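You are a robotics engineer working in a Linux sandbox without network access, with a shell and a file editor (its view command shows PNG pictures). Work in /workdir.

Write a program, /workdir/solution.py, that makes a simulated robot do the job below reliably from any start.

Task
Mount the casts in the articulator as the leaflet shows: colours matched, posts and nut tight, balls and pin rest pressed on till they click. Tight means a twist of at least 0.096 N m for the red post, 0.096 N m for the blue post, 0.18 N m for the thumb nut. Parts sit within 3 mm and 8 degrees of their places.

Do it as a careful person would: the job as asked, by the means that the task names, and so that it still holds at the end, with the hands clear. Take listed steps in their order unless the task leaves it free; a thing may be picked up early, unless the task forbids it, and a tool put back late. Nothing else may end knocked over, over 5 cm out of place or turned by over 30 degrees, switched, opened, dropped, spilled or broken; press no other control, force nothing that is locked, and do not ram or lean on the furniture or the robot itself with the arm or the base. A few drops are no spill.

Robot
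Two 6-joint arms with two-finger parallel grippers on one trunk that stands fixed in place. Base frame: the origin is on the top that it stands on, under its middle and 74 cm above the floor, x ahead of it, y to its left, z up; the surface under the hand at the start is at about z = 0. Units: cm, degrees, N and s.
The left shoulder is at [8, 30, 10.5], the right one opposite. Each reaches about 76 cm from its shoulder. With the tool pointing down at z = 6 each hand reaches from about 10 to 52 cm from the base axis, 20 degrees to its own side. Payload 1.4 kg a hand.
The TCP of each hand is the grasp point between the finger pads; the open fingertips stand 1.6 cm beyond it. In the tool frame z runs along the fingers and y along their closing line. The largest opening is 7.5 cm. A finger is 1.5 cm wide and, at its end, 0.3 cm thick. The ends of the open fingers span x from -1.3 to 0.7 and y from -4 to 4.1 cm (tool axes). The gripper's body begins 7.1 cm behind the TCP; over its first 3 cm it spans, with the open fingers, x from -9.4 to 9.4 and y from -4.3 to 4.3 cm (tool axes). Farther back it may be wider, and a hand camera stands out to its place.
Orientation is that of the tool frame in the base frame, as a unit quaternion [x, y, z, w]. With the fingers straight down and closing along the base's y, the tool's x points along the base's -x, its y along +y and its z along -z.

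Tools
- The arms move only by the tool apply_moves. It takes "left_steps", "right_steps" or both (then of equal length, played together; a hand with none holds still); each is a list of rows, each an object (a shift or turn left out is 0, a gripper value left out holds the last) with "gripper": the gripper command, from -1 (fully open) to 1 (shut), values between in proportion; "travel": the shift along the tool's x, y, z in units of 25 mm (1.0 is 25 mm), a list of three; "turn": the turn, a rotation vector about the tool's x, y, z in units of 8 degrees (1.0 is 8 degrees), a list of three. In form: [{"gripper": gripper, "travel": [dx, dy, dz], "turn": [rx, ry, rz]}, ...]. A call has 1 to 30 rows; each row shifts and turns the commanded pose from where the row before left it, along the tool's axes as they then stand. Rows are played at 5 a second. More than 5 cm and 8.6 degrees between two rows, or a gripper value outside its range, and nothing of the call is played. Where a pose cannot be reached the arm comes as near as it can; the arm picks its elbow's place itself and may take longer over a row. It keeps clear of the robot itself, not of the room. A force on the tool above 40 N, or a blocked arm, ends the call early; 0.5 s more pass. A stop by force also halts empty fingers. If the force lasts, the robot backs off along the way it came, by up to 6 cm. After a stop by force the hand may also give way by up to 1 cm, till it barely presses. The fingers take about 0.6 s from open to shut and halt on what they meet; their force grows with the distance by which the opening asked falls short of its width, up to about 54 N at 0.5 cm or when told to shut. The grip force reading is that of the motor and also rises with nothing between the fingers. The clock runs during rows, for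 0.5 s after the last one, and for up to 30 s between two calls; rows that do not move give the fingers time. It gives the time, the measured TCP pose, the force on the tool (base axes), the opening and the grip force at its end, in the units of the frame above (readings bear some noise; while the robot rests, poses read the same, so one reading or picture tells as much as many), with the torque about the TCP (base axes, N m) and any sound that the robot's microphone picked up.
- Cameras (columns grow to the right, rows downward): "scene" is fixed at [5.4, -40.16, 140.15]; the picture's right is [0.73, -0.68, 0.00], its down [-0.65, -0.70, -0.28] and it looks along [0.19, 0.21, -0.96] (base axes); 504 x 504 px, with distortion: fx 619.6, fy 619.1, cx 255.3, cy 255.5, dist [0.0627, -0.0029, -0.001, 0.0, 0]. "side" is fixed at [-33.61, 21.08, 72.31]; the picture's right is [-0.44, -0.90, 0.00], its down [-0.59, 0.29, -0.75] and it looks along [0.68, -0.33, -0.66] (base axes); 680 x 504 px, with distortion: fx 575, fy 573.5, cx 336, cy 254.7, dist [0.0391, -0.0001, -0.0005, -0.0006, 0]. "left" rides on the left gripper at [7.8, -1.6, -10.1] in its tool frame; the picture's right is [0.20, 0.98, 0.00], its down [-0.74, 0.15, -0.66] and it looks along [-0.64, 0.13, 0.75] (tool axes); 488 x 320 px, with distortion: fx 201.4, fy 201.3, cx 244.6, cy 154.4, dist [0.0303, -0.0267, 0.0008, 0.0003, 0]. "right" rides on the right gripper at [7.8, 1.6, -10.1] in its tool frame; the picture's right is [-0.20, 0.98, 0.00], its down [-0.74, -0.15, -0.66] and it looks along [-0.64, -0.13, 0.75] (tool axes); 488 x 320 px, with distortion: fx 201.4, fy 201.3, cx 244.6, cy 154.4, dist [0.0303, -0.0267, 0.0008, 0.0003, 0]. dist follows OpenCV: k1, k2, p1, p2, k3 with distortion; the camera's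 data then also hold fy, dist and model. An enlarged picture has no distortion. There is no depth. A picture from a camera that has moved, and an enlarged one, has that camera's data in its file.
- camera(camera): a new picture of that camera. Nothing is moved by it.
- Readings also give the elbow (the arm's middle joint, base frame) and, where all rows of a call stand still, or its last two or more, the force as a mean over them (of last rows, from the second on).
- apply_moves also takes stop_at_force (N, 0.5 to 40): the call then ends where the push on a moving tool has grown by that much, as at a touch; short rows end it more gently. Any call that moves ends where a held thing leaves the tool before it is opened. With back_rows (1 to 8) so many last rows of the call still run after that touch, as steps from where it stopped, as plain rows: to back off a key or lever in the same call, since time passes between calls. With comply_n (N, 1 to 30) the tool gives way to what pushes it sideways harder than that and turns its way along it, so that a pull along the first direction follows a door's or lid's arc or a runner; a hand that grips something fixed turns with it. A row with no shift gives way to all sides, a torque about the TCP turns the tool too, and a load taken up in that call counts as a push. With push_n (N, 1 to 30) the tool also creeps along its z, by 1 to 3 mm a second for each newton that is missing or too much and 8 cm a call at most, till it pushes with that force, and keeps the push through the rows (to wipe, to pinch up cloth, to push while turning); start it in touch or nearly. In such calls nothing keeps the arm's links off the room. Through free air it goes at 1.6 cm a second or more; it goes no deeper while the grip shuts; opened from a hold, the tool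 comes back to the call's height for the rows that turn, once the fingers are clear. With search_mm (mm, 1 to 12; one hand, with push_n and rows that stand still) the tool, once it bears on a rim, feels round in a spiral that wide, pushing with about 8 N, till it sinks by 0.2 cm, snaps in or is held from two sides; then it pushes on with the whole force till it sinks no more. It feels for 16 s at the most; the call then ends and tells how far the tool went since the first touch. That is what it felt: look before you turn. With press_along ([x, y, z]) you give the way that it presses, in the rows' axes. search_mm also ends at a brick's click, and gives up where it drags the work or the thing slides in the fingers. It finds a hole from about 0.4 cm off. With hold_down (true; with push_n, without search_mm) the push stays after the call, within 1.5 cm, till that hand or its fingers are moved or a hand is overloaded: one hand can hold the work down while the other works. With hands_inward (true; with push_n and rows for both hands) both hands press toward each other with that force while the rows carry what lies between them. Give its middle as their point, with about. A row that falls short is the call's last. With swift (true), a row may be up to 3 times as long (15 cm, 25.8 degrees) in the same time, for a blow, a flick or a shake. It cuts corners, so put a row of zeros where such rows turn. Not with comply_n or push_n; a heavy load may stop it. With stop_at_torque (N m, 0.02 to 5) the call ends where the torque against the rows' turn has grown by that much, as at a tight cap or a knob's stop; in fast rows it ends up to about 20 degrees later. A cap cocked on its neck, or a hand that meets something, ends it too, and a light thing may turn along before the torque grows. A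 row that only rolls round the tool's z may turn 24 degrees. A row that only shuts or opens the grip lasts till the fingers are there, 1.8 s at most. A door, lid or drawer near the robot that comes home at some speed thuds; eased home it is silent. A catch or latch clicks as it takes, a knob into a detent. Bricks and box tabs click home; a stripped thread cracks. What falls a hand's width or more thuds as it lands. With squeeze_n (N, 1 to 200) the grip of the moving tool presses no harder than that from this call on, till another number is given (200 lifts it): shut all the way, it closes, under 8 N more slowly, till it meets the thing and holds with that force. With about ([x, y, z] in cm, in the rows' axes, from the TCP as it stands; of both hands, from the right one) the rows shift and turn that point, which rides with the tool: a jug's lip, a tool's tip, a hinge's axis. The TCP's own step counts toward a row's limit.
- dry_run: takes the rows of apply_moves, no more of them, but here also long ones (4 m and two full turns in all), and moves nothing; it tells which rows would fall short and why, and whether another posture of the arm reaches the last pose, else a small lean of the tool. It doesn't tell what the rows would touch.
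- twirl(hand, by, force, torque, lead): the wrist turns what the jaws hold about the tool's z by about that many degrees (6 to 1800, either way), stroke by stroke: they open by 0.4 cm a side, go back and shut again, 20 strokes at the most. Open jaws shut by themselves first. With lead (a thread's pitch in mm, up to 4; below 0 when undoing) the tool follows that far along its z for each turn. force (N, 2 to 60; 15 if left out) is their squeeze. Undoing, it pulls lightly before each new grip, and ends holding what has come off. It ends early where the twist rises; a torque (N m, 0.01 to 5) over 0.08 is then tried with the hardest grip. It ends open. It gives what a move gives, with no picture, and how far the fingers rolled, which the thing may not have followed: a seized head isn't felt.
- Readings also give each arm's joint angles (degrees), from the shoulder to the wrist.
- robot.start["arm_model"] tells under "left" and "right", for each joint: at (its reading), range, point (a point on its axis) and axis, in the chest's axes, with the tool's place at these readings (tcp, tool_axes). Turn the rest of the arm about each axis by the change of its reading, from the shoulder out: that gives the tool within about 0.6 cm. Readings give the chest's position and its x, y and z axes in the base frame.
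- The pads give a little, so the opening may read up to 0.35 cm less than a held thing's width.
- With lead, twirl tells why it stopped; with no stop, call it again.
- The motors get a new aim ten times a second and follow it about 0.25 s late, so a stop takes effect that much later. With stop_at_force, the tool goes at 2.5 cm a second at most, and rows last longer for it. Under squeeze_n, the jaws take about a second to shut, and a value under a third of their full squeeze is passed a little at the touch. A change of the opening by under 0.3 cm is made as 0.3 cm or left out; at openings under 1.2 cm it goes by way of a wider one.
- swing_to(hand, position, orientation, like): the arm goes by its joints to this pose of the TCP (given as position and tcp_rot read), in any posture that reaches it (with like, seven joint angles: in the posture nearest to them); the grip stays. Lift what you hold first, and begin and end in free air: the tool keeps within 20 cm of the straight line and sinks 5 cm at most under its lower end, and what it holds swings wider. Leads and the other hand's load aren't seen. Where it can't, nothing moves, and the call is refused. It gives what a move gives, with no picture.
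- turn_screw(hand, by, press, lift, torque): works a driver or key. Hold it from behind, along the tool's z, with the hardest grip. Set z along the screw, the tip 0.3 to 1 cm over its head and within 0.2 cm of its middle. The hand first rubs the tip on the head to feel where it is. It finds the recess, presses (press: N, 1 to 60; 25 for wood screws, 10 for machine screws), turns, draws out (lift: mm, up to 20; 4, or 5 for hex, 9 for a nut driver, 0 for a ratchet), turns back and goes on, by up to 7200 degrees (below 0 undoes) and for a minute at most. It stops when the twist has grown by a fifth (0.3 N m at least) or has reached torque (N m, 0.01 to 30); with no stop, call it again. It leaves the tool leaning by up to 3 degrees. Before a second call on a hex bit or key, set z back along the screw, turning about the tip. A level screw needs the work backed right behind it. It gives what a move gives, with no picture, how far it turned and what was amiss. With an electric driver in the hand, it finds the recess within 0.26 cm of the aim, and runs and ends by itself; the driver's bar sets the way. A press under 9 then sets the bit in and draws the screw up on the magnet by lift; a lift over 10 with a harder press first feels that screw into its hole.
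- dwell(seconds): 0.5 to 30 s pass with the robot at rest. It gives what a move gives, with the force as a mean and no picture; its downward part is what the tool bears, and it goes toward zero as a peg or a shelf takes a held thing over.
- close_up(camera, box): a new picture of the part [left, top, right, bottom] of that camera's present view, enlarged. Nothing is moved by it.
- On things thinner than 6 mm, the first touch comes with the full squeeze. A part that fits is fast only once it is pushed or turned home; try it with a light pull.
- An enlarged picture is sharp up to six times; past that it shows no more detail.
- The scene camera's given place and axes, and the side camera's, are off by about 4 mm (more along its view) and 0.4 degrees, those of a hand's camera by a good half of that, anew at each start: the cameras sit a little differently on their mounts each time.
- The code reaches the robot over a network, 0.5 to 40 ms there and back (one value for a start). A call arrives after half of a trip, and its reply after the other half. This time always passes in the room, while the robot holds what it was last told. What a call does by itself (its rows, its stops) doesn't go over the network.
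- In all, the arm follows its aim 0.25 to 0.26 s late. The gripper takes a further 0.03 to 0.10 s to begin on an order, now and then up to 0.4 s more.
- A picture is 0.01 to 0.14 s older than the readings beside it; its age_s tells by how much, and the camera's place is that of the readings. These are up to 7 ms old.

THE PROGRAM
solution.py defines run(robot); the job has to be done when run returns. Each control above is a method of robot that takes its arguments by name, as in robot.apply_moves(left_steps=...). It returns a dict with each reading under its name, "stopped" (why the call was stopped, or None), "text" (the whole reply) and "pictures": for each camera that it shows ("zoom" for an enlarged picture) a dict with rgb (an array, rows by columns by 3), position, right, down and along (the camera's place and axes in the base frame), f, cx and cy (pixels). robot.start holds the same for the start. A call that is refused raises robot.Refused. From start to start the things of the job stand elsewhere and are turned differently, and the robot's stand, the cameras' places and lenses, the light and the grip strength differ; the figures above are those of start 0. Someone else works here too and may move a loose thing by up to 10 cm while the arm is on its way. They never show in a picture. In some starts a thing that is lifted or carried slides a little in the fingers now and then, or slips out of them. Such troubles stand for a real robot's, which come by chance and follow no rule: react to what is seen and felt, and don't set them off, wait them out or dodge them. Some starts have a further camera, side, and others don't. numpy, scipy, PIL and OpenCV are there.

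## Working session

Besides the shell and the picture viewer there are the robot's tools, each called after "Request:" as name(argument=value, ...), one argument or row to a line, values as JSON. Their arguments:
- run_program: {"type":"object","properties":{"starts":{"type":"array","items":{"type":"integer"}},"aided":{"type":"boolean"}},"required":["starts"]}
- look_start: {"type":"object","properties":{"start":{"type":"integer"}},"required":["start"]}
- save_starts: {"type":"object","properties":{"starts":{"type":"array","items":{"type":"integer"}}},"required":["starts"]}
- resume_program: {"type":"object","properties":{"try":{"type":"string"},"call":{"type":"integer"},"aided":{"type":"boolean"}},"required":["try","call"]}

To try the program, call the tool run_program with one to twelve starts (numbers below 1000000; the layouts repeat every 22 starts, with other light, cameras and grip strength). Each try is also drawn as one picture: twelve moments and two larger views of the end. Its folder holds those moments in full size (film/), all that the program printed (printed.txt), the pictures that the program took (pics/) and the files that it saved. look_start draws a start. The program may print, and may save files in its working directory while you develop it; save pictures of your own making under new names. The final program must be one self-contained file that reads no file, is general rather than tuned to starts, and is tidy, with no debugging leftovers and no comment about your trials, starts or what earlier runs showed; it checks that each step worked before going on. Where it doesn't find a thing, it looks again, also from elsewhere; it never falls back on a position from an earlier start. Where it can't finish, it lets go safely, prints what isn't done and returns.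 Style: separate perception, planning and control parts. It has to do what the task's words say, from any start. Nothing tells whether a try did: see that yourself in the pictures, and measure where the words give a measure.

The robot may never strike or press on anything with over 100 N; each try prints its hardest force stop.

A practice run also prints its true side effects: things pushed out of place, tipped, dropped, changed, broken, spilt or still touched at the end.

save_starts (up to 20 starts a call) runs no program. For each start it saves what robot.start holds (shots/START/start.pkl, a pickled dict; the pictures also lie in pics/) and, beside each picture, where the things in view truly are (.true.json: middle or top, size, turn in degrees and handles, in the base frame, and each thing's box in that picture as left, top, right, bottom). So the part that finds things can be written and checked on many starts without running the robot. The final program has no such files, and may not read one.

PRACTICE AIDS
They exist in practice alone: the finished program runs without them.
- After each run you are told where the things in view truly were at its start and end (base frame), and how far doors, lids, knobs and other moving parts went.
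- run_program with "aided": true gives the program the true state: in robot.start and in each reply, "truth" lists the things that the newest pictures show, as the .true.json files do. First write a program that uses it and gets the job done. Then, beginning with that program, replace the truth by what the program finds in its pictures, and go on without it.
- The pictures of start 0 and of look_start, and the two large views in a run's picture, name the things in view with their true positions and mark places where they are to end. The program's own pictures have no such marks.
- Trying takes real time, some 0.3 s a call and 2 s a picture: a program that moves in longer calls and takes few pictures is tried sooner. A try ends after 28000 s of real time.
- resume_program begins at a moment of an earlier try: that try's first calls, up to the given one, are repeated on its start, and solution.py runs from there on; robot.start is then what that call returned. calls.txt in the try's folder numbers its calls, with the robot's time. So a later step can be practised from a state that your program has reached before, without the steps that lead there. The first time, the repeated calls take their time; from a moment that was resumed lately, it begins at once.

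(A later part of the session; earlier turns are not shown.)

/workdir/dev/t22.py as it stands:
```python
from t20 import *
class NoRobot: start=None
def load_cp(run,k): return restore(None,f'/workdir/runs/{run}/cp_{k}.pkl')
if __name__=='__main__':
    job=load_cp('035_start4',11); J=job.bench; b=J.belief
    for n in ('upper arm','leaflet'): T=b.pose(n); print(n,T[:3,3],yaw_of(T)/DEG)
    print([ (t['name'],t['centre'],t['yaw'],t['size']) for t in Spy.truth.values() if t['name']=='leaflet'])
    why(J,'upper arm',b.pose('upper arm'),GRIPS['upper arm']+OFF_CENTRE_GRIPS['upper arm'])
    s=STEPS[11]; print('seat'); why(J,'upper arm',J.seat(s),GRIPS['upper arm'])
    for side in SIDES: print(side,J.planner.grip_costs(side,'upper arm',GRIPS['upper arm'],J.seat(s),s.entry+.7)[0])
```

```bash
cd /workdir && cat src/c_weyes.py src/c_vision.py
```

```text
# ======================================================================================
# Perception: looking at known things
# ======================================================================================

SIDES = ("left", "right")
SURE_MATCH = 0.58
SURPRISING = 20
MAST_POSE = pose((0, 0, 9), rot(-19 * DEG * Y))
MAST = Blob(np.array([(0, 0, 2, 5.2), (0, 0, 7, 4.2)] + [(*point(MAST_POSE, k * Z), 2.2) for k in range(0, 90, 2)]))


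class Eyes:
    """Takes enlarged pictures, fits the things in them and hands the result to the belief."""

    def __init__(self, robot, belief):
        self.robot, self.belief = robot, belief
        self.lenses = {name: Picture(robot.start["pictures"][name]) for name in SIDES + ("scene",)}
        self.openings = {side: robot.start[f"{side}_grip_width"] for side in SIDES}
        self.viewpoints, self.random = {}, np.random.default_rng(0)
        belief.put("scene camera", None, self.lenses["scene"].read_pose, spread((0.35, 0.35, 0.6), 0.35))
        for side in SIDES:
            mount = inverse(reading_pose(robot.start, side)) @ self.lenses[side].read_pose
            belief.put(f"{side} camera", side, mount, spread((0.22, 0.22, 0.3), 0.3))

    def picture(self, camera, points, margin):
        """An enlarged picture around points of the room, with a margin in cm."""
        lens = self.lenses[camera]
        seen = carry(inverse(self.belief.pose(f"{camera} camera")), points)
        pixels = lens.project(seen).clip(0, lens.size)
        reach = (pixels.max(0) - pixels.min(0)) / 2 + margin * lens.focal / max(np.median(seen[:, 2]), 5)
        half = lens.size / 2 * np.clip((2 * reach / lens.size).max(), 1 / 6, 0.995)
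        middle = np.clip((pixels.max(0) + pixels.min(0)) / 2, half + 0.1, lens.size - half - 0.1)
        reply = self.robot.close_up(camera=camera, box=np.r_[middle - half, middle + half].tolist())
        return Picture(reply["pictures"]["zoom"])

    def whole_picture(self, camera):
        reply = self.robot.close_up(camera=camera, box=[0, 0, *self.lenses[camera].size.tolist()])
        return Picture(reply["pictures"]["zoom"])

    def look(self, camera, names, focus=None):
        """Look at the named things, or at points of them; returns how well each one matched."""
        if focus is None:
            focus = np.vstack([carry(self.belief.pose(n), SHAPES[n].corners) for n in names])
        doubt = np.sqrt(self.belief.expect(names, f"{camera} camera")[1].diagonal().reshape(-1, 6)[:, :3].sum(1).max())
        return self.study(self.picture(camera, focus, 0.7 + 2.5 * doubt), camera, names)

    def see_fingers(self, side):
        """Learn how a hand's camera sits on its mount from where the fingertips show."""
        belief, frame, shape = self.belief, f"{side} camera", fingertips(self.openings[side])
        picture = self.picture(side, carry(belief.pose(side), shape.points), 1.0)
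        poses, covariance = belief.expect([side], frame)
        fit, = fit_shapes(picture, [shape], poses, covariance + spread(0.15, 0.3), groups=[[0]])
        finding = side, frame, fit.pose, np.linalg.inv(spread(0.07, 1.5)), np.zeros(6)
        if fit.match > SURE_MATCH and belief.surprise(*finding) < SURPRISING:
            belief.absorb([finding])
        return fit

    def arms_in(self, camera):
        """What hides things from a camera: the arms' shapes, with their poses in its frame."""
        back = inverse(self.belief.pose(f"{camera} camera"))
        shapes = [(hand_shape(self.openings[side]), back @ self.belief.pose(side)) for side in SIDES]
        shapes.append((MAST, back))
        for side, hand in self.belief.hands.items():
            if side != camera:
                balls = arm_balls(hand, side, hand.joints, self.openings[side])
                shapes.append((Blob(balls[(balls[:, 3] > 1.4) | (balls[:, 3] == 0.9)] + (0, 0, 0, 0.3)), back))
        return shapes

    def study(self, picture, camera, names):
        fits = self.fit(picture, camera, names)
        self.absorb(camera, fits, names[0])
        return fits

    def fit(self, picture, camera, names):
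        """Fit the named things, and the other parts in view, to a picture."""
        belief, frame = self.belief, f"{camera} camera"
        back = inverse(belief.pose(frame))
        known = {n: back @ belief.pose(n) for n in belief.known(SHAPES)}
        fitted = [n for n, T in known.items() if n in names or n not in SCENERY and shows(picture, SHAPES[n], T)]
        fitted = sorted(fitted, key=lambda n: (n not in names, -SHAPES[n].radius))[:max(len(names), 7)]
        others = self.arms_in(camera) + [(SHAPES[n], T) for n, T in known.items() if n not in fitted]
        shapes, (poses, covariance) = [SHAPES[n] for n in fitted], belief.expect(fitted, frame)
        covariance = covariance + block_diag(*map(leeway, shapes, poses))
        named = [k for k, n in enumerate(fitted) if n in names]
        groups = [[k for k, n in enumerate(fitted) if belief.root(n) != camera]] + [[k] for k in named]
        best = None
        for widen, scatter in self._searches(covariance):
            doubt = widen ** 2 * covariance
            start = scatter * self.random.multivariate_normal(np.zeros(len(doubt)), doubt, check_valid="ignore", method="eigh")
            fits = fit_shapes(picture, shapes, poses, doubt, others, groups, start)
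            score = sum(f.length * (f.match - 0.3) for f in fits) / (1 + 0.04 * widen)
            if best is None or score > best[0]:
                best = score, fits
            if all(best[1][k].match > SURE_MATCH or best[1][k].length < 12 * (k > 0) for k in named):
                break
        return dict(zip(fitted, best[1]))

    @staticmethod
    def _searches(covariance):
        """For each search in turn: how much wider than the doubt it is, and how far off it sets out."""
        turn = np.sqrt(covariance.diagonal().reshape(-1, 6)[:, 3:].sum(1).max())
        count = 10 if turn > 4.5 * DEG else 3 if turn > 3 * DEG else 0
        return [(1, 0), (3, 0)] + [(1, 0.8)] * count

    def absorb(self, camera, fits, subject):
        """Hand fits to the belief. Like views err alike, so each thing has an image that is a little off it.

        A surprising fit counts only for the subject of the look and for things that plainly match.
        """
        belief, frame, findings = self.belief, f"{camera} camera", {}
        fits = {name: fit for name, fit in fits.items() if fit.good}
        for name, fit in fits.items():
            image, eye = f"{name} as {camera} sees it", inverse(fit.pose)[:3, 3]
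            if image not in belief.frames:
                belief.put(image, name, np.eye(4), np.zeros((6, 6)))
            change = norm(eye - self.viewpoints.get(image, -1e3 * eye)) / norm(eye - SHAPES[name].centre)
            self.viewpoints[image] = eye
            offness = np.linalg.inv(fit.information / 4 + np.linalg.inv(leeway(SHAPES[name], fit.pose)))
            belief.fade(image, 0.97 * np.exp(-change / 0.6), offness)
            findings[name] = image, frame, fit.pose, fit.information, fit.gradient
        for name, fit in fits.items():
            plain = fit.match > SURE_MATCH and (name == subject or belief.frames[name].parent is None and fit.length > 8)
            for size in 0.05 * 1.6 ** np.arange(8):
                if belief.surprise(*findings[name]) < SURPRISING:
                    break
                if not plain:
                    del findings[name]
                    break
                if belief.root(name):
                    belief.loosen(name, spread(size / 2, 12 * size))
                    belief.sag(name, 1.5 * size)
                elif belief.frames[name].parent or lies(belief.pose(name)):
                    belief.loosen(name, spread(size, 12 * size))
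                else:
                    belief.stir(name, size, 4 * size)
                if camera in SIDES and belief.frames[name].parent is None:
                    belief.shake(camera, size)
        if findings:
            belief.absorb(list(findings.values()))


def leeway(shape, T):
    """How far off a shape at the pose T in a camera's frame may seem to be; most of all in its distance."""
    sight = inverse(T)[:3, 3] - shape.centre
    covariance = spread(0.06, 0.07 / shape.radius / DEG)
    covariance[:3, :3] += np.outer(sight, sight) * (0.06 / shape.radius) ** 2
    about_centre = adjoint(pose(shape.centre))
    return about_centre @ covariance @ about_centre.T


def shows(picture, shape, T):
    corners = carry(T, shape.corners[::3])
    return (picture.inside(picture.project(corners)) & (corners[:, 2] > 3)).mean() > 0.15
# ======================================================================================
# Perception: fitting shapes to pictures
# ======================================================================================


class Picture:
    """A picture without distortion, and the pose that the robot gives for its camera."""

    def __init__(self, data):
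        self.rgb = np.ascontiguousarray(data["rgb"], np.float32)
        self.size = np.array(self.rgb.shape[1::-1])
        self.focal, self.centre = data["f"], np.array([data["cx"], data["cy"]]) - 0.5
        self.read_pose = camera_pose(data)
        self._gradients = {}

    def project(self, points):
        return self.focal * points[..., :2] / np.maximum(points[..., 2:], 0.5) + self.centre

    def inside(self, pixels, border=3):
        return ((pixels > border) & (pixels < self.size - 1 - border)).all(-1)

    def gradients(self, blur):
        """The colour gradients along columns and rows, and the brightness, at one blur."""
        if blur not in self._gradients:
            soft = cv2.GaussianBlur(self.rgb, (0, 0), blur)
            slopes = [cv2.Sobel(soft, cv2.CV_32F, dx, 1 - dx, scale=1 / 8) for dx in (1, 0)]
            self._gradients[blur] = *slopes, cv2.GaussianBlur(self.rgb.mean(2), (0, 0), 2 * blur) + 25
        return self._gradients[blur]


def camera_pose(data):
    return pose(data["position"], rot(rotvec(np.array([data["right"], data["down"], data["along"]]).T)))


def sample(image, pixels):
    grid = np.ascontiguousarray(pixels, np.float32).reshape(pixels.shape[0], -1, 2)
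    return cv2.remap(image, grid, None, cv2.INTER_LINEAR, borderMode=cv2.BORDER_REPLICATE).reshape(
        pixels.shape[:-1] + image.shape[2:])


@dataclass
class Outline:
    """The edge points of a shape that a picture should show."""
    points: np.ndarray
    pixels: np.ndarray
    normals: np.ndarray
    weights: np.ndarray
    rim: np.ndarray
    swell: np.ndarray


def visible_outline(picture, shape, T, others=()):
    """The outline of a shape at pose T in the camera's frame; others (shape, pose) may hide it."""
    eye = inverse(T)[:3, 3]
    points, tangents, lengths, outward, rim = shape.outline(eye)
    placed = carry(T, points)
    pixels = picture.project(placed)
    shown = np.flatnonzero(picture.inside(pixels) & (placed[:, 2] > 2))
    for other, P in [(shape, T), *others]:
        probes = carry(inverse(P) @ T, points[shown] + 0.04 * outward[shown])
        its_eye, free = inverse(P)[:3, 3], np.ones(len(shown), bool)
        if (norm(np.cross(unit(probes - its_eye), other.centre - its_eye)) < other.radius).any():
            for solid in other.solids:
                free &= ~solid.blocks(its_eye, probes)
        shown = shown[free]
    along = (picture.project(placed[shown] + 0.01 * tangents[shown] @ T[:3, :3].T) - pixels[shown]) / 0.01
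    normals = unit(along)[:, ::-1] * (1, -1)
    outside = picture.project(placed[shown] + 0.01 * outward[shown] @ T[:3, :3].T) - pixels[shown]
    swell = (outside * normals).sum(1) / 0.01
    return Outline(points[shown], pixels[shown], normals, lengths[shown] * norm(along), rim[shown], swell)


def edge_candidates(picture, outline, reach, blur, count=4):
    """The strongest edges near each outline point: their offsets along its normal, and strengths."""
    gx, gy, brightness = picture.gradients(blur)
    step = max(0.5, blur / 2)
    offsets = np.arange(-np.ceil(reach / step) - 1, np.ceil(reach / step) + 2) * step
    n = outline.normals[:, None]
    t = n[..., ::-1] * (1, -1)
    places = outline.pixels[:, None] + offsets[:, None] * n
    dx, dy = (sum(sample(g, places + s * t) for s in (-1.5, 0, 1.5)) / 3 for g in (gx, gy))
    across, along = (norm(dx * v[..., :1] + dy * v[..., 1:]) for v in (n, t))
    left, middle, right = across[:, :-2], across[:, 1:-1], across[:, 2:]
    peak = (middle > left) & (middle >= right) & picture.inside(places[:, 1:-1], 1)
    contrast = np.maximum(across - 1.5 * along, 0)[:, 1:-1] * blur / sample(brightness, places[:, 1:-1])
    strength = np.where(peak, contrast ** 2 / (contrast ** 2 + 0.04 ** 2), 0)
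    exact = offsets[1:-1] + step * np.clip((right - left) / (2 * (2 * middle - left - right) + 1e-9), -0.5, 0.5)
    best = np.argsort(-strength * np.exp(-0.5 * (exact / reach) ** 2), 1)[:, :count]
    return np.take_along_axis(exact, best, 1), np.take_along_axis(strength, best, 1)


def edge_misses(picture, outline, candidates, T, width):
    """For the shape at pose T: each outline point's way to its edge, and the trust in that."""
    offsets, strengths = candidates
    moved = ((picture.project(carry(T, outline.points)) - outline.pixels) * outline.normals).sum(1)
    misses = offsets - moved[:, None]
    likely = strengths * np.exp(-0.5 * (misses / width) ** 2)
    total = likely.sum(1)
    return (likely * misses).sum(1) / (total + 1e-9), total / (total + 0.25)


def pixel_slopes(picture, points, normals, T):
    """How far points of a shape move along these directions of the picture with a step of T."""
    placed = carry(T, points)
    pull = picture.focal / placed[:, 2:] * np.c_[normals, -(normals * placed[:, :2]).sum(1) / placed[:, 2]] @ T[:3, :3]
    return np.c_[pull, np.cross(points, pull)]


def best_shift(picture, outlines, covariance):
    """The shift in the picture that lays outlines best on its edges, given the shift's covariance."""
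    pixels, normals, weights = (np.concatenate([getattr(o, k) for o in outlines]) for k in ("pixels", "normals", "weights"))
    gx, gy, brightness = picture.gradients(1.5)
    doubled = np.stack([(gx * gx - gy * gy).sum(2), 2 * (gx * gy).sum(2)], -1)
    doubled /= (norm(doubled) + (0.03 * brightness) ** 2)[..., None]
    reach = int(np.clip(3.5 * np.sqrt(covariance.diagonal().max()), 4, 160))
    field_ = cv2.GaussianBlur(doubled.astype(np.float32), (0, 0), np.clip(reach / 25, 1, 3))
    stamp = np.zeros_like(field_)
    columns, rows = np.round(pixels).astype(int).clip(0, picture.size - 1).T
    np.add.at(stamp, (rows, columns), weights[:, None] * np.c_[normals[:, 0] ** 2 - normals[:, 1] ** 2, 2 * normals.prod(1)])
    score = cv2.matchTemplate(cv2.copyMakeBorder(field_, *[reach] * 4, cv2.BORDER_CONSTANT), stamp, cv2.TM_CCORR)
    shifts = np.stack(np.meshgrid(*[np.arange(-reach, reach + 1.0)] * 2), -1)
    unlikely = (shifts @ np.linalg.inv(covariance + 4 * np.eye(2)) * shifts).sum(-1)
    return shifts.reshape(-1, 2)[(score / score.max() - 0.02 * unlikely).argmax()]


SWELL = 0.04


@dataclass
class Fit:
    """A shape's pose in the camera's frame, and what the picture alone says about a step from it."""
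    pose: np.ndarray
    information: np.ndarray
    gradient: np.ndarray
    match: float
    length: float

    @property
    def good(self):
        return self.match > 0.45 and self.length > 2


def first_guess(picture, outlines, poses, covariance, groups, scale):
    """Steps that shift each group of outlines in turn onto the picture's edges."""
    steps = np.zeros(len(covariance))
    for group in groups:
        group = [k for k in group if len(outlines[k].points) > 5]
        slope, total = np.zeros((2, len(steps))), sum(outlines[k].weights.sum() for k in group)
        for k in group:
            middle = np.tile(outlines[k].points.mean(0), (2, 1))
            slope[:, 6 * k:6 * k + 6] = pixel_slopes(picture, middle, np.eye(2), poses[k]) * outlines[k].weights.sum() / total
        doubt = slope @ covariance @ slope.T
        if np.sqrt(doubt.trace()) > 0.12 * scale:
            moved = [(outlines[k], poses[k] @ nudge(steps[6 * k:6 * k + 6])) for k in group]
            shift = best_shift(picture, [replace(o, pixels=picture.project(carry(T, o.points))) for o, T in moved], doubt)
            gain = covariance @ slope.T @ np.linalg.inv(doubt + (0.04 * scale) ** 2 * np.eye(2))
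            steps, covariance = steps + gain @ shift, covariance - gain @ slope @ covariance
    return steps


def fit_shapes(picture, shapes, poses, covariance, others=(), groups=(), start=None):
    """Fit shapes whose expected poses in the camera's frame have this joint covariance.

    Others (shape, pose) only hide them. The search sets out from the steps in start, and first
    shifts each group of shapes as a whole. A shape may look thicker or thinner by about SWELL,
    so its thickness says little about its distance.
    """
    count = len(shapes)
    steps = np.zeros((count, 6)) if start is None else start.reshape(count, 6).copy()

    def placed():
        return [T @ nudge(s) for T, s in zip(poses, steps)]

    def outlines():
        now = list(zip(shapes, placed()))
        return [visible_outline(picture, *now[k], now[:k] + now[k + 1:] + list(others)) for k in range(count)]

    def evidence(seen, found, width):
        information, gradient, trusts = np.zeros((count, 6, 6)), np.zeros((count, 6)), [np.zeros(0)] * count
        for k, (outline, candidates, T) in enumerate(zip(seen, found, placed())):
            if candidates is not None:
                miss, trusts[k] = edge_misses(picture, outline, candidates, T, width)
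                slope = np.c_[pixel_slopes(picture, outline.points, outline.normals, T), outline.swell]
                weighted = slope.T * trusts[k] * outline.weights / (25 * width ** 2)
                full, pull = weighted @ slope, weighted @ miss
                share = full[:6, 6] / (full[6, 6] + SWELL ** -2)
                information[k], gradient[k] = full[:6, :6] - np.outer(share, full[6, :6]), pull[:6] - share * pull[6]
        return information, gradient, trusts

    scale = picture.focal / np.mean([max(point(T, s.centre)[2], 5) for s, T in zip(shapes, poses)])
    if groups:
        steps += first_guess(picture, outlines(), placed(), covariance, groups, scale).reshape(count, 6)
    fine = float(np.clip(0.025 * scale, 0.7, 1.2))
    for width in (np.array([0.16, 0.09, 0.05, 0]) * scale).clip(fine):
        seen = outlines()
        blur = 1.0 if width < 3.5 else 1.5
        found = [edge_candidates(picture, o, 3 * width, blur) if len(o.points) else None for o in seen]
        for _ in range(5):
            information, gradient, _ = evidence(seen, found, width)
            information = block_diag(*information)
            pulled = gradient.ravel() + information @ steps.ravel()
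            steps = (covariance @ np.linalg.solve(np.eye(6 * count) + information @ covariance, pulled)).reshape(-1, 6)
    fits = []
    for outline, T, information, gradient, trust in zip(seen, placed(), *evidence(seen, found, fine)):
        weights = outline.weights * np.where(outline.rim, 1, 0.5)
        match = float(trust @ weights / (weights.sum() + 1e-9) / 0.8)
        fits.append(Fit(T, information, gradient, match, outline.weights.sum() / scale))
    return fits
```

```bash
cd /workdir && cat src/c_belief.py; cat dev/t66.py; cat dev/t63.py
```

```text
# ======================================================================================
# Perception: one joint belief about the arms' errors and the places of things
# ======================================================================================


def spread(shift, turn):
    """The covariance of a small step with these standard deviations (cm; degrees)."""
    return np.diag(np.r_[np.broadcast_to(shift, 3), np.broadcast_to(turn, 3) * DEG] ** 2)


def reading_pose(reading, side):
    return pose(reading[f"{side}_position"], Rotation.from_quat(reading[f"{side}_tcp_rot"]).as_matrix())


def read_joints(chain, reading, side):
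    """An arm's joint angles; the tool's pose tells them more finely than their own readings do."""
    rough, fine = np.array(reading[f"{side}_joint angles"])[JOINTS] * DEG, chain.solve(reading_pose(reading, side))[0]
    return fine if np.abs(fine - rough).max() < 4 * DEG else rough


class HandError:
    """How a hand's true pose differs from its reading.

    The values are a shift and a lean of the arm's foot, then for each joint an offset, its give
    under the arm's weight and a wandering rest. Play in the gears is followed from the readings.
    """
    GIVE = np.array([0, 0.045, 0.045, 0.3, 0.5, 0]) * DEG
    WANDER = np.array([0.07, 0.06, 0.08, 0.15, 0.13, 0.15]) * DEG
    PRIOR = np.r_[1.1, 0.9, 0.5, np.array([0.7, 0.7, 0.7, 0.6, 0.6, 3.0, 3.0, 3.5]) * DEG, 0.5 * GIVE, WANDER]
    PLAY = np.array([0.12, 0, 0, 0.04, 0.05, 0.02]) * DEG

    def __init__(self, chain, at, joints):
        self.chain, self.at, self.values = chain, at, np.zeros(len(self.PRIOR))
        self.wandering = slice(at.stop - 6, at.stop)
        self.joints, self.play = joints, np.zeros(6)

    @property
    def footing(self):
        return shifted(turned(np.eye(4), rot(np.r_[self.values[3:5], 0]), self.chain.foot), self.values[:3])

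    def joint_errors(self, joints):
        offsets, give, wander = self.values[5:].reshape(3, 6)
        return offsets + (self.GIVE + give) * self.chain.torques(joints) + wander

    def true_pose(self, joints):
        return self.footing @ self.chain.forward(joints + self.joint_errors(joints))

    def joints_for(self, T):
        """The joint readings at which the hand is truly at T, and the room left in their range."""
        joints, slack = self.chain.solve(inverse(self.footing) @ T)
        joints = joints - self.joint_errors(joints - self.values[5:11])
        return joints, np.where(slack < -0.9, slack, self.chain.slack(joints))

    @property
    def pose(self):
        return self.true_pose(self.joints + self.play)

    def slope(self):
        """How a step of the true pose, in its own axes, depends on the values."""
        T = self.pose
        of_foot = adjoint(inverse(shifted(T, -self.chain.foot)))[:, :5]
        rates = self.chain.rates(self.joints + self.joint_errors(self.joints))
        rates = np.vstack([T[:3, :3].T @ rates[:3], T[:3, :3].T @ rates[3:]])
        return np.hstack([of_foot, rates, rates * self.chain.torques(self.joints), rates])


@dataclass
class Frame:
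    """A thing or a camera: its pose in its parent's frame, and its place in the covariance."""
    parent: str
    pose: np.ndarray
    at: slice


class Belief:
    """A Kalman filter over frames that hang on the room (None), on a hand or on each other."""

    def __init__(self):
        self.covariance = np.zeros((0, 0))
        self.frames, self.hands = {}, {}

    def _grow(self, count):
        self.covariance = np.pad(self.covariance, (0, count))
        return slice(len(self.covariance) - count, len(self.covariance))

    def _reset(self, at, covariance):
        self.covariance[at], self.covariance[:, at] = 0, 0
        self.covariance[at, at] = covariance

    def add_hand(self, side, chain, reading):
        hand = self.hands[side] = HandError(chain, self._grow(len(HandError.PRIOR)), read_joints(chain, reading, side))
        self._reset(hand.at, np.diag(hand.PRIOR ** 2))

    def put(self, name, parent, T, covariance):
        """Say anew where a frame is in its parent, forgetting what was known of it."""
        at = self.frames[name].at if name in self.frames else self._grow(6)
        self.frames[name] = Frame(parent, T, at)
        self._reset(at, covariance)

    def lose(self, name):
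        """Forget where a thing is. Till it is found again it lies far under the floor, with all that rides on it."""
        self.put(name, None, pose(-1000 * Z), np.zeros((6, 6)))

    def known(self, names):
        return [name for name in names if self.pose(name)[2, 3] > -100]

    def loosen(self, name, covariance):
        at = self.frames[name].at
        self.covariance[at, at] += covariance

    def _fade(self, at, kept, covariance):
        self.covariance[at] *= kept
        self.covariance[:, at] *= kept
        self.covariance[at, at] += (1 - kept ** 2) * covariance

    def fade(self, name, kept, covariance):
        """Let a frame's small offset from its parent partly give way to a new, unknown one."""
        frame = self.frames[name]
        frame.pose = nudge(kept * step_of(frame.pose))
        self._fade(frame.at, kept, covariance)

    def _loosen_level(self, name, covariance):
        level_axes = adjoint(pose(rotation=self.pose(name)[:3, :3].T))
        self.loosen(name, level_axes @ covariance @ level_axes.T)

    def stir(self, name, shift, turn):
        """Allow for a slide and a spin of a thing on what it rests on (cm; degrees)."""
        self._loosen_level(name, spread((shift, shift, 0), (0, 0, turn)))

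    def sag(self, name, depth):
        """Allow for a held thing's slide under its own weight."""
        self._loosen_level(name, spread((0, 0, depth), 0))

    def shake(self, side, turn):
        """Allow for a bend of each joint of an arm by about this many degrees."""
        at = self.hands[side].wandering
        self.covariance[at, at] += (turn * DEG) ** 2 * np.eye(6)

    def hang(self, name, parent):
        """Let a frame ride with another parent from now on."""
        T, slope = self.relative(name, parent)
        frame = self.frames[name]
        self.covariance[frame.at] = slope @ self.covariance
        self.covariance[:, frame.at] = self.covariance @ slope.T
        frame.parent, frame.pose = parent, T

    def follow(self, side, reading):
        """Take a hand's new reading."""
        hand = self.hands[side]
        joints = read_joints(hand.chain, reading, side)
        way = norm((joints - hand.joints) * JOINT_WEIGHTS)
        hand.play = np.clip(hand.play - (joints - hand.joints), -hand.PLAY, hand.PLAY)
        hand.joints = joints
        kept = np.exp(-(way + min(10 * way, 2)) / 20)
        hand.values[-6:] *= kept
        self._fade(hand.wandering, kept, np.diag(hand.WANDER ** 2))

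    def root(self, name):
        """The hand that a frame rides with, or None."""
        return self.root(self.frames[name].parent) if name in self.frames else name

    def pose(self, name):
        if name is None or name in self.hands:
            return self.hands[name].pose if name else np.eye(4)
        return self.pose(self.frames[name].parent) @ self.frames[name].pose

    def _slope(self, name):
        slope = np.zeros((6, len(self.covariance)))
        if name in self.hands:
            slope[:, self.hands[name].at] = self.hands[name].slope()
        elif name is not None:
            frame = self.frames[name]
            slope = adjoint(inverse(frame.pose)) @ self._slope(frame.parent)
            slope[:, frame.at] = np.eye(6)
        return slope

    def relative(self, name, other):
        """A frame's pose in another, and how a step of it depends on the filter's state."""
        T = inverse(self.pose(other)) @ self.pose(name)
        return T, self._slope(name) - adjoint(inverse(T)) @ self._slope(other)

    def expect(self, names, other):
        """The poses of frames in another, and their joint covariance."""
        poses, slopes = zip(*(self.relative(name, other) for name in names))
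        return poses, np.vstack(slopes) @ self.covariance @ np.vstack(slopes).T

    def surprise(self, name, other, T, information, gradient):
        """A finding's squared distance from what was expected, in standard deviations."""
        (expected,), covariance = self.expect([name], other)
        off = step_of(inverse(expected) @ T)
        return off @ np.linalg.solve(np.eye(6) + information @ covariance, information @ off + 2 * gradient)

    def absorb(self, findings):
        """Take in findings (name, other frame, pose in it, information, gradient)."""
        information = block_diag(*(f[3] for f in findings))
        gradient = np.concatenate([f[4] for f in findings])
        taken = np.zeros(len(self.covariance))
        for _ in range(3):
            poses, slopes = zip(*(self.relative(*f[:2]) for f in findings))
            slope = np.vstack(slopes)
            off = np.concatenate([step_of(inverse(f[2]) @ T) for f, T in zip(findings, poses)])
            shared = self.covariance @ slope.T
            gain = np.linalg.solve(np.eye(len(off)) + slope @ shared @ information, shared.T).T
            step = gain @ (gradient + information @ (slope @ taken - off)) - taken
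            taken += step
            for hand in self.hands.values():
                hand.values += step[hand.at]
            for frame in self.frames.values():
                frame.pose = frame.pose @ nudge(step[frame.at])
        self.covariance -= gain @ information @ shared.T
        self.covariance = (self.covariance + self.covariance.T) / 2

    def insist(self, name, other, T, shift, turn):
        """Take in that a frame is at T in another, within these deviations (cm; degrees)."""
        self.absorb([(name, other, T, np.diag(1 / spread(shift, turn).diagonal()), np.zeros(6))])
from t22 import *
import glob
def eyes_of(d,run):
    b,op,vp=pickle.loads(d['state']); E=Eyes.__new__(Eyes); E.belief,E.openings,E.viewpoints,E.random=b,op,vp,np.random.default_rng(0); return E
def pic_of(d,f):
    p=Picture.__new__(Picture); p.rgb=cv2.imread(f.replace('.pkl','.png'))[:,:,::-1].astype(np.float32).copy(); p.size=np.array(p.rgb.shape[1::-1]); p.focal,p.centre,p.read_pose,p._gradients=d['focal'],d['centre'],d['read'],{}; return p
if __name__=='__main__':
  for run in sorted(sum((glob.glob(f'/workdir/runs/{r}*_start*') for r in sys.argv[1].split(',')),[])):
    L=open(run+'/log.txt').read().split('\n'); out=[]
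    for l in L:
        m=re.match(r'\[(\d+) \S+\s+look [lr] (\w+ ball) m\S+ l\d+ d\S+$',l)
        if not m: continue
        f=f'{run}/looks/{int(m[1]):04d}.pkl'; d=pickle.load(open(f,'rb')); n=m[2]
        E=eyes_of(d,run); b=E.belief; T=b.pose(n)
        if b.frames[n].parent is not None or not lies(T) or n not in d['truth']: continue
        pic=pic_of(d,f); T=b.pose(d['camera']+' camera')@d['after'][n]; c=point(T,SHAPES[n].centre); yaw=np.arctan2(T[1,2],T[0,2]); ms=[]
        for nod in (0,17):
            b.put(n,None,lying_pose(n,*c[:2],yaw,nod),spread(.01,.1)); b.stir(n,.2,4)
            fit=E.fit(pic,d['camera'],[n])[n]; R=(b.pose(d['camera']+' camera')@fit.pose); ms+=[fit.match,np.arccos(R[2,2])/DEG]
        t=d['truth'][n]['tilt']; good=(ms[0]-ms[2])*(1 if t<98 else -1)
        out.append(f"{m[1]}:{t}{'!' if good<0 else ''} {good:+.2f}({ms[1]:.0f},{ms[3]:.0f})")
    print(run[-12:],' '.join(out),flush=True)
"""true centre of held parts in the believed tool frame, over the looks"""
import sys,glob
src=''.join(open(f).read() for f in sorted(glob.glob('/workdir/src/*.py')))+open('/workdir/dev/spy.py').read()
exec(compile(src,'sol','exec'))
for run in sorted(sum((glob.glob(f'/workdir/runs/{r}*') for r in sys.argv[1].split(',')),[])):
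    last=None; free={}
    for f in sorted(glob.glob(run+'/looks/*.pkl')):
        d=pickle.load(open(f,'rb')); b=pickle.loads(d['state'])[0]
        held=[n for n in SHAPES if b.frames[n].parent in SIDES]
        for n in d['names']:
            if n in d['truth'] and n not in held: free[n]=(np.array(d['truth'][n]['centre']),point(b.pose(n),SHAPES[n].centre))
        if not held or held[0] not in d['names'] or held[0] not in d['truth'] or d['camera']=='scene':
            if not held: last=None
            continue
        n=held[0]; H=b.pose(b.frames[n].parent)
        if last is None or last[0]!=n:
            if n not in free: continue
            off=free[n][0]-free[n][1]; last=[n,point(b.frames[n].pose,SHAPES[n].centre),0]; first=last[1]
        t=point(inverse(H),np.array(d['truth'][n]['centre'])-off)
        after=point(b.frames[d['camera']+' camera'].pose@d['after'][n],SHAPES[n].centre)
        if last[2]<3 and norm(t-last[1])>.33:
            print(run.split('/')[-1],f[-8:-4],n,'look',last[2],'true slide(tool)',t-last[1],'world',H[:3,:3]@(t-last[1]),'believed',after-first,'tilt',d['truth'][n]['tilt'])
        last[1]=t; last[2]+=1
```

```bash
cd /workdir && python3 dev/t63.py 047,045 2>&1 | cut -c1-170 | head -70
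```

```text
045_start176 0260 blue ball look 1 true slide(tool) [-0.3  -0.13 -0.08] world [-0.12 -0.31  0.07] believed [-0.03  0.03 -0.01] tilt 89
045_start177 0323 blue ball look 1 true slide(tool) [-0.44 -0.26  0.31] world [-0.27 -0.43  0.31] believed [-0.   -0.18 -0.01] tilt 0
045_start179 0260 beam look 1 true slide(tool) [ 0.28 -0.18 -0.2 ] world [-0.35 -0.1   0.14] believed [-0.09 -0.13  0.01] tilt 0
045_start179 0311 blue ball look 1 true slide(tool) [-0.01 -0.44  0.22] world [-0.42  0.2  -0.16] believed [ 0.02 -0.01 -0.02] tilt 89
045_start180 0343 red ball look 1 true slide(tool) [ 0.02 -0.57 -0.5 ] world [-0.08 -0.74  0.16] believed [-0.1  -0.12  0.11] tilt 4
045_start180 0348 red ball look 2 true slide(tool) [0.02 0.26 0.43] world [-0.1   0.48 -0.09] believed [-0.11 -0.15  0.17] tilt 5
045_start181 0316 red ball look 1 true slide(tool) [-0.64 -0.3   0.25] world [0.48 0.27 0.51] believed [-0.1  -0.24 -0.07] tilt 1
045_start181 0734 pin rest look 0 true slide(tool) [-0.04  0.03  0.42] world [ 0.03  0.05 -0.42] believed [ 0.19 -0.09  0.07] tilt 1
045_start181 1055 wax bite look 0 true slide(tool) [ 0.61 -0.24  1.32] world [ 0.13 -0.24 -1.45] believed [0.   0.01 0.02] tilt 1
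045_start181 1231 upper arm look 1 true slide(tool) [ 0.28 -0.06  0.19] world [-0.09  0.14 -0.3 ] believed [ 0.21 -0.18  0.1 ] tilt 1
045_start187 0353 red ball look 1 true slide(tool) [-0.09  0.23 -0.23] world [ 0.34 -0.    0.04] believed [ 0.02 -0.1   0.  ] tilt 1
045_start187 0505 lower cast look 1 true slide(tool) [-0.29  0.2   0.05] world [0.33 0.11 0.05] believed [-0.01  0.01 -0.  ] tilt 1
045_start187 0817 upper arm look 0 true slide(tool) [0.08 0.04 0.72] world [ 0.    0.06 -0.72] believed [0.17 0.08 0.5 ] tilt 0
045_start190 0306 red ball look 1 true slide(tool) [ 0.42 -0.03  0.04] world [ 0.08 -0.24  0.34] believed [ 0.03  0.09 -0.  ] tilt 3
045_start194 0300 blue ball look 1 true slide(tool) [-0.09 -0.13 -0.34] world [0.35 0.05 0.12] believed [-0.04 -0.06 -0.01] tilt 1
045_start194 0490 pin rest look 1 true slide(tool) [0.24 0.39 0.28] world [-0.52  0.03 -0.12] believed [-0.03  0.05 -0.01] tilt 0
045_start194 0492 pin rest look 2 true slide(tool) [-0.7  -0.5  -0.51] world [0.96 0.26 0.09] believed [-0.02  0.07 -0.  ] tilt 0
047_start176 0278 blue ball look 1 true slide(tool) [-0.07  0.2   0.34] world [-0.21  0.08 -0.33] believed [-0.04 -0.01 -0.11] tilt 89
047_start179 0283 blue ball look 1 true slide(tool) [ 0.23 -0.34 -0.03] world [-0.11  0.36 -0.14] believed [-0.04 -0.   -0.02] tilt 90
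047_start179 0748 thumb nut look 0 true slide(tool) [ 0.08  0.33 -0.05] world [0.24 0.24 0.02] believed [-0.03  0.2  -0.04] tilt 0
047_start180 0277 blue ball look 1 true slide(tool) [-0.42 -0.15 -0.4 ] world [ 0.38 -0.15  0.43] believed [-0.08  0.15 -0.06] tilt 90
047_start180 0370 red ball look 1 true slide(tool) [ 0.09  0.32 -0.08] world [0.16 0.29 0.08] believed [-0.04  0.08 -0.19] tilt 91
047_start184 0342 blue ball look 1 true slide(tool) [ 0.03  0.04 -0.39] world [-0.04  0.32  0.23] believed [ 0.    0.   -0.04] tilt 1
047_start184 0463 red ball look 1 true slide(tool) [-0.02  0.43 -0.32] world [ 0.51 -0.02  0.17] believed [ 0.03 -0.06  0.03] tilt 0
047_start185 0355 blue ball look 1 true slide(tool) [ 0.09 -0.42 -0.18] world [ 0.46 -0.08 -0.02] believed [ 0.02  0.07 -0.07] tilt 0
047_start185 0357 blue ball look 2 true slide(tool) [-0.06  0.48  0.15] world [-0.51  0.02  0.01] believed [ 0.02  0.08 -0.09] tilt 0
047_start185 0397 red ball look 1 true slide(tool) [ 0.13  0.19 -0.47] world [ 0.41 -0.14  0.29] believed [-0.02  0.08  0.04] tilt 0
047_start185 0494 pin rest look 1 true slide(tool) [-0.13  0.17  0.37] world [ 0.06  0.17 -0.39] believed [-0.03 -0.01  0.33] tilt 1
047_start185 0629 orange plate look 1 true slide(tool) [0.3  0.12 0.54] world [-0.06  0.31 -0.54] believed [0.1  0.06 0.59] tilt 2
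047_start185 0781 thumb nut look 0 true slide(tool) [-0.71 -0.03  0.22] world [ 0.34 -0.66 -0.09] believed [-0.27 -0.09  0.04] tilt 0
047_start185 0783 thumb nut look 1 true slide(tool) [ 0.37 -0.19  0.05] world [-0.11 -0.39 -0.13] believed [-0.26 -0.09  0.02] tilt 1
047_start186 0804 upper arm look 1 true slide(tool) [0.31 0.26 0.65] world [-0.18  0.19 -0.72] believed [ 0.37 -0.04  0.4 ] tilt 2
047_start187 0157 red post look 1 true slide(tool) [-0.03  0.06  1.82] world [-0.04  0.05 -1.82] believed [-0.01  0.06  0.01] tilt 0
047_start188 0574 wax bite look 2 true slide(tool) [0.32 0.15 0.13] world [ 0.32 -0.18 -0.06] believed [-0.01  0.01 -0.02] tilt 1
047_start189 0172 red post look 0 true slide(tool) [0.07 0.04 1.86] world [-0.07 -0.02 -1.86] believed [0.01 0.   0.  ] tilt 1
047_start189 0215 red post look 0 true slide(tool) [-1.02  0.03  0.24] world [ 0.44  0.95 -0.06] believed [-0.18 -0.08 -0.48] tilt 90
047_start189 0336 beam look 1 true slide(tool) [0.38 0.15 0.11] world [-0.16 -0.38 -0.11] believed [ 0.04 -0.1   0.18] tilt 2
047_start189 0370 blue ball look 1 true slide(tool) [-0.22 -0.27 -0.58] world [-0.63 -0.25 -0.01] believed [0.   0.   0.06] tilt 2
047_start189 0415 red ball look 1 true slide(tool) [-0.33 -0.19  0.05] world [0.2  0.33 0.06] believed [-0.02  0.06  0.01] tilt 91
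047_start189 0439 red ball look 1 true slide(tool) [ 0.1  -0.32  0.21] world [ 0.37 -0.14 -0.02] believed [ 0.01  0.09 -0.  ] tilt 1
047_start189 0535 pin rest look 1 true slide(tool) [ 0.21 -0.34 -0.07] world [-0.29 -0.27  0.07] believed [-0.    0.01 -0.06] tilt 1
047_start189 0581 lower cast look 1 true slide(tool) [-0.39 -0.03  0.06] world [ 0.26 -0.3  -0.05] believed [ 0.04 -0.16  0.02] tilt 1
047_start189 0659 wax bite look 0 true slide(tool) [ 0.62 -0.49 -0.69] world [-0.65  0.83 -0.02] believed [ 0.19 -0.1  -0.04] tilt 1
047_start189 0661 wax bite look 1 true slide(tool) [-0.59  0.49  0.63] world [0.87 0.47 0.06] believed [ 0.19 -0.11 -0.07] tilt 1
047_start189 0735 orange plate look 1 true slide(tool) [-0.1   0.33  0.01] world [ 0.35 -0.02  0.01] believed [-0.06  0.13 -0.1 ] tilt 0
047_start196 0494 lower cast look 1 true slide(tool) [0.08 0.34 0.01] world [-0.3   0.19 -0.02] believed [-0.02  0.03 -0.01] tilt 2
047_start196 0516 lower cast look 1 true slide(tool) [0.19 0.52 0.22] world [ 0.49 -0.31 -0.1 ] believed [0.07 0.04 0.05] tilt 2
```

```bash
cd /workdir && python3 dev/view.py 047_start187 155,157,159,165 2 && cat dev/view.py | head -40
```

```text
"""view.py run call[,call..] [cols] [raw]: overlays of saved looks -> pics/m1.png"""
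import sys,glob
src=''.join(open(f).read() for f in sorted(glob.glob('/workdir/src/*.py')))+open('/workdir/dev/spy.py').read()
exec(compile(src,'sol','exec'))
sys.path.insert(0,'/workdir/dev')
from rect import tile,out
def load_look(run,n):
    d=pickle.load(open(f'/workdir/runs/{run}/looks/{n:04d}.pkl','rb')); R=d['read']
    d['pic']=Picture(dict(rgb=cv2.imread(f'/workdir/runs/{run}/looks/{n:04d}.png')[:,:,::-1],f=d['focal'],cx=d['centre'][0]+.5,cy=d['centre'][1]+.5,position=R[:3,3],right=R[:3,0],down=R[:3,1],along=R[:3,2]))
    return d
def looks_of(run): return sorted(int(f[-8:-4]) for f in glob.glob(f'/workdir/runs/{run}/looks/*.png'))
if __name__=='__main__':
    run=sys.argv[1]; have=looks_of(run); ns=[]
    for a in sys.argv[2].split(','):
        lo,hi=(a.split('-')*2)[:2]; ns+=[n for n in have if int(lo)<=n<=int(hi)]
    cols=int(sys.argv[3]) if len(sys.argv)>3 else 3; ims=[]
    for n in ns:
        d=load_look(run,n); up=1.6 if cols<=2 else 1.08 if cols==3 else .82
        if d['camera']=='scene': up*=.66
        im=overlay(d['pic'],[] if len(sys.argv)>4 else [(SHAPES[k],f.pose) for k,f in d['fits'].items()],[(hand_shape(w) if isinstance(w,float) else w,T) for w,T in d['hands']],up)
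        cv2.putText(im,str(n),(4,16),0,.55,(255,0,255),2); ims.append(im)
    out(tile(ims,cols))
```

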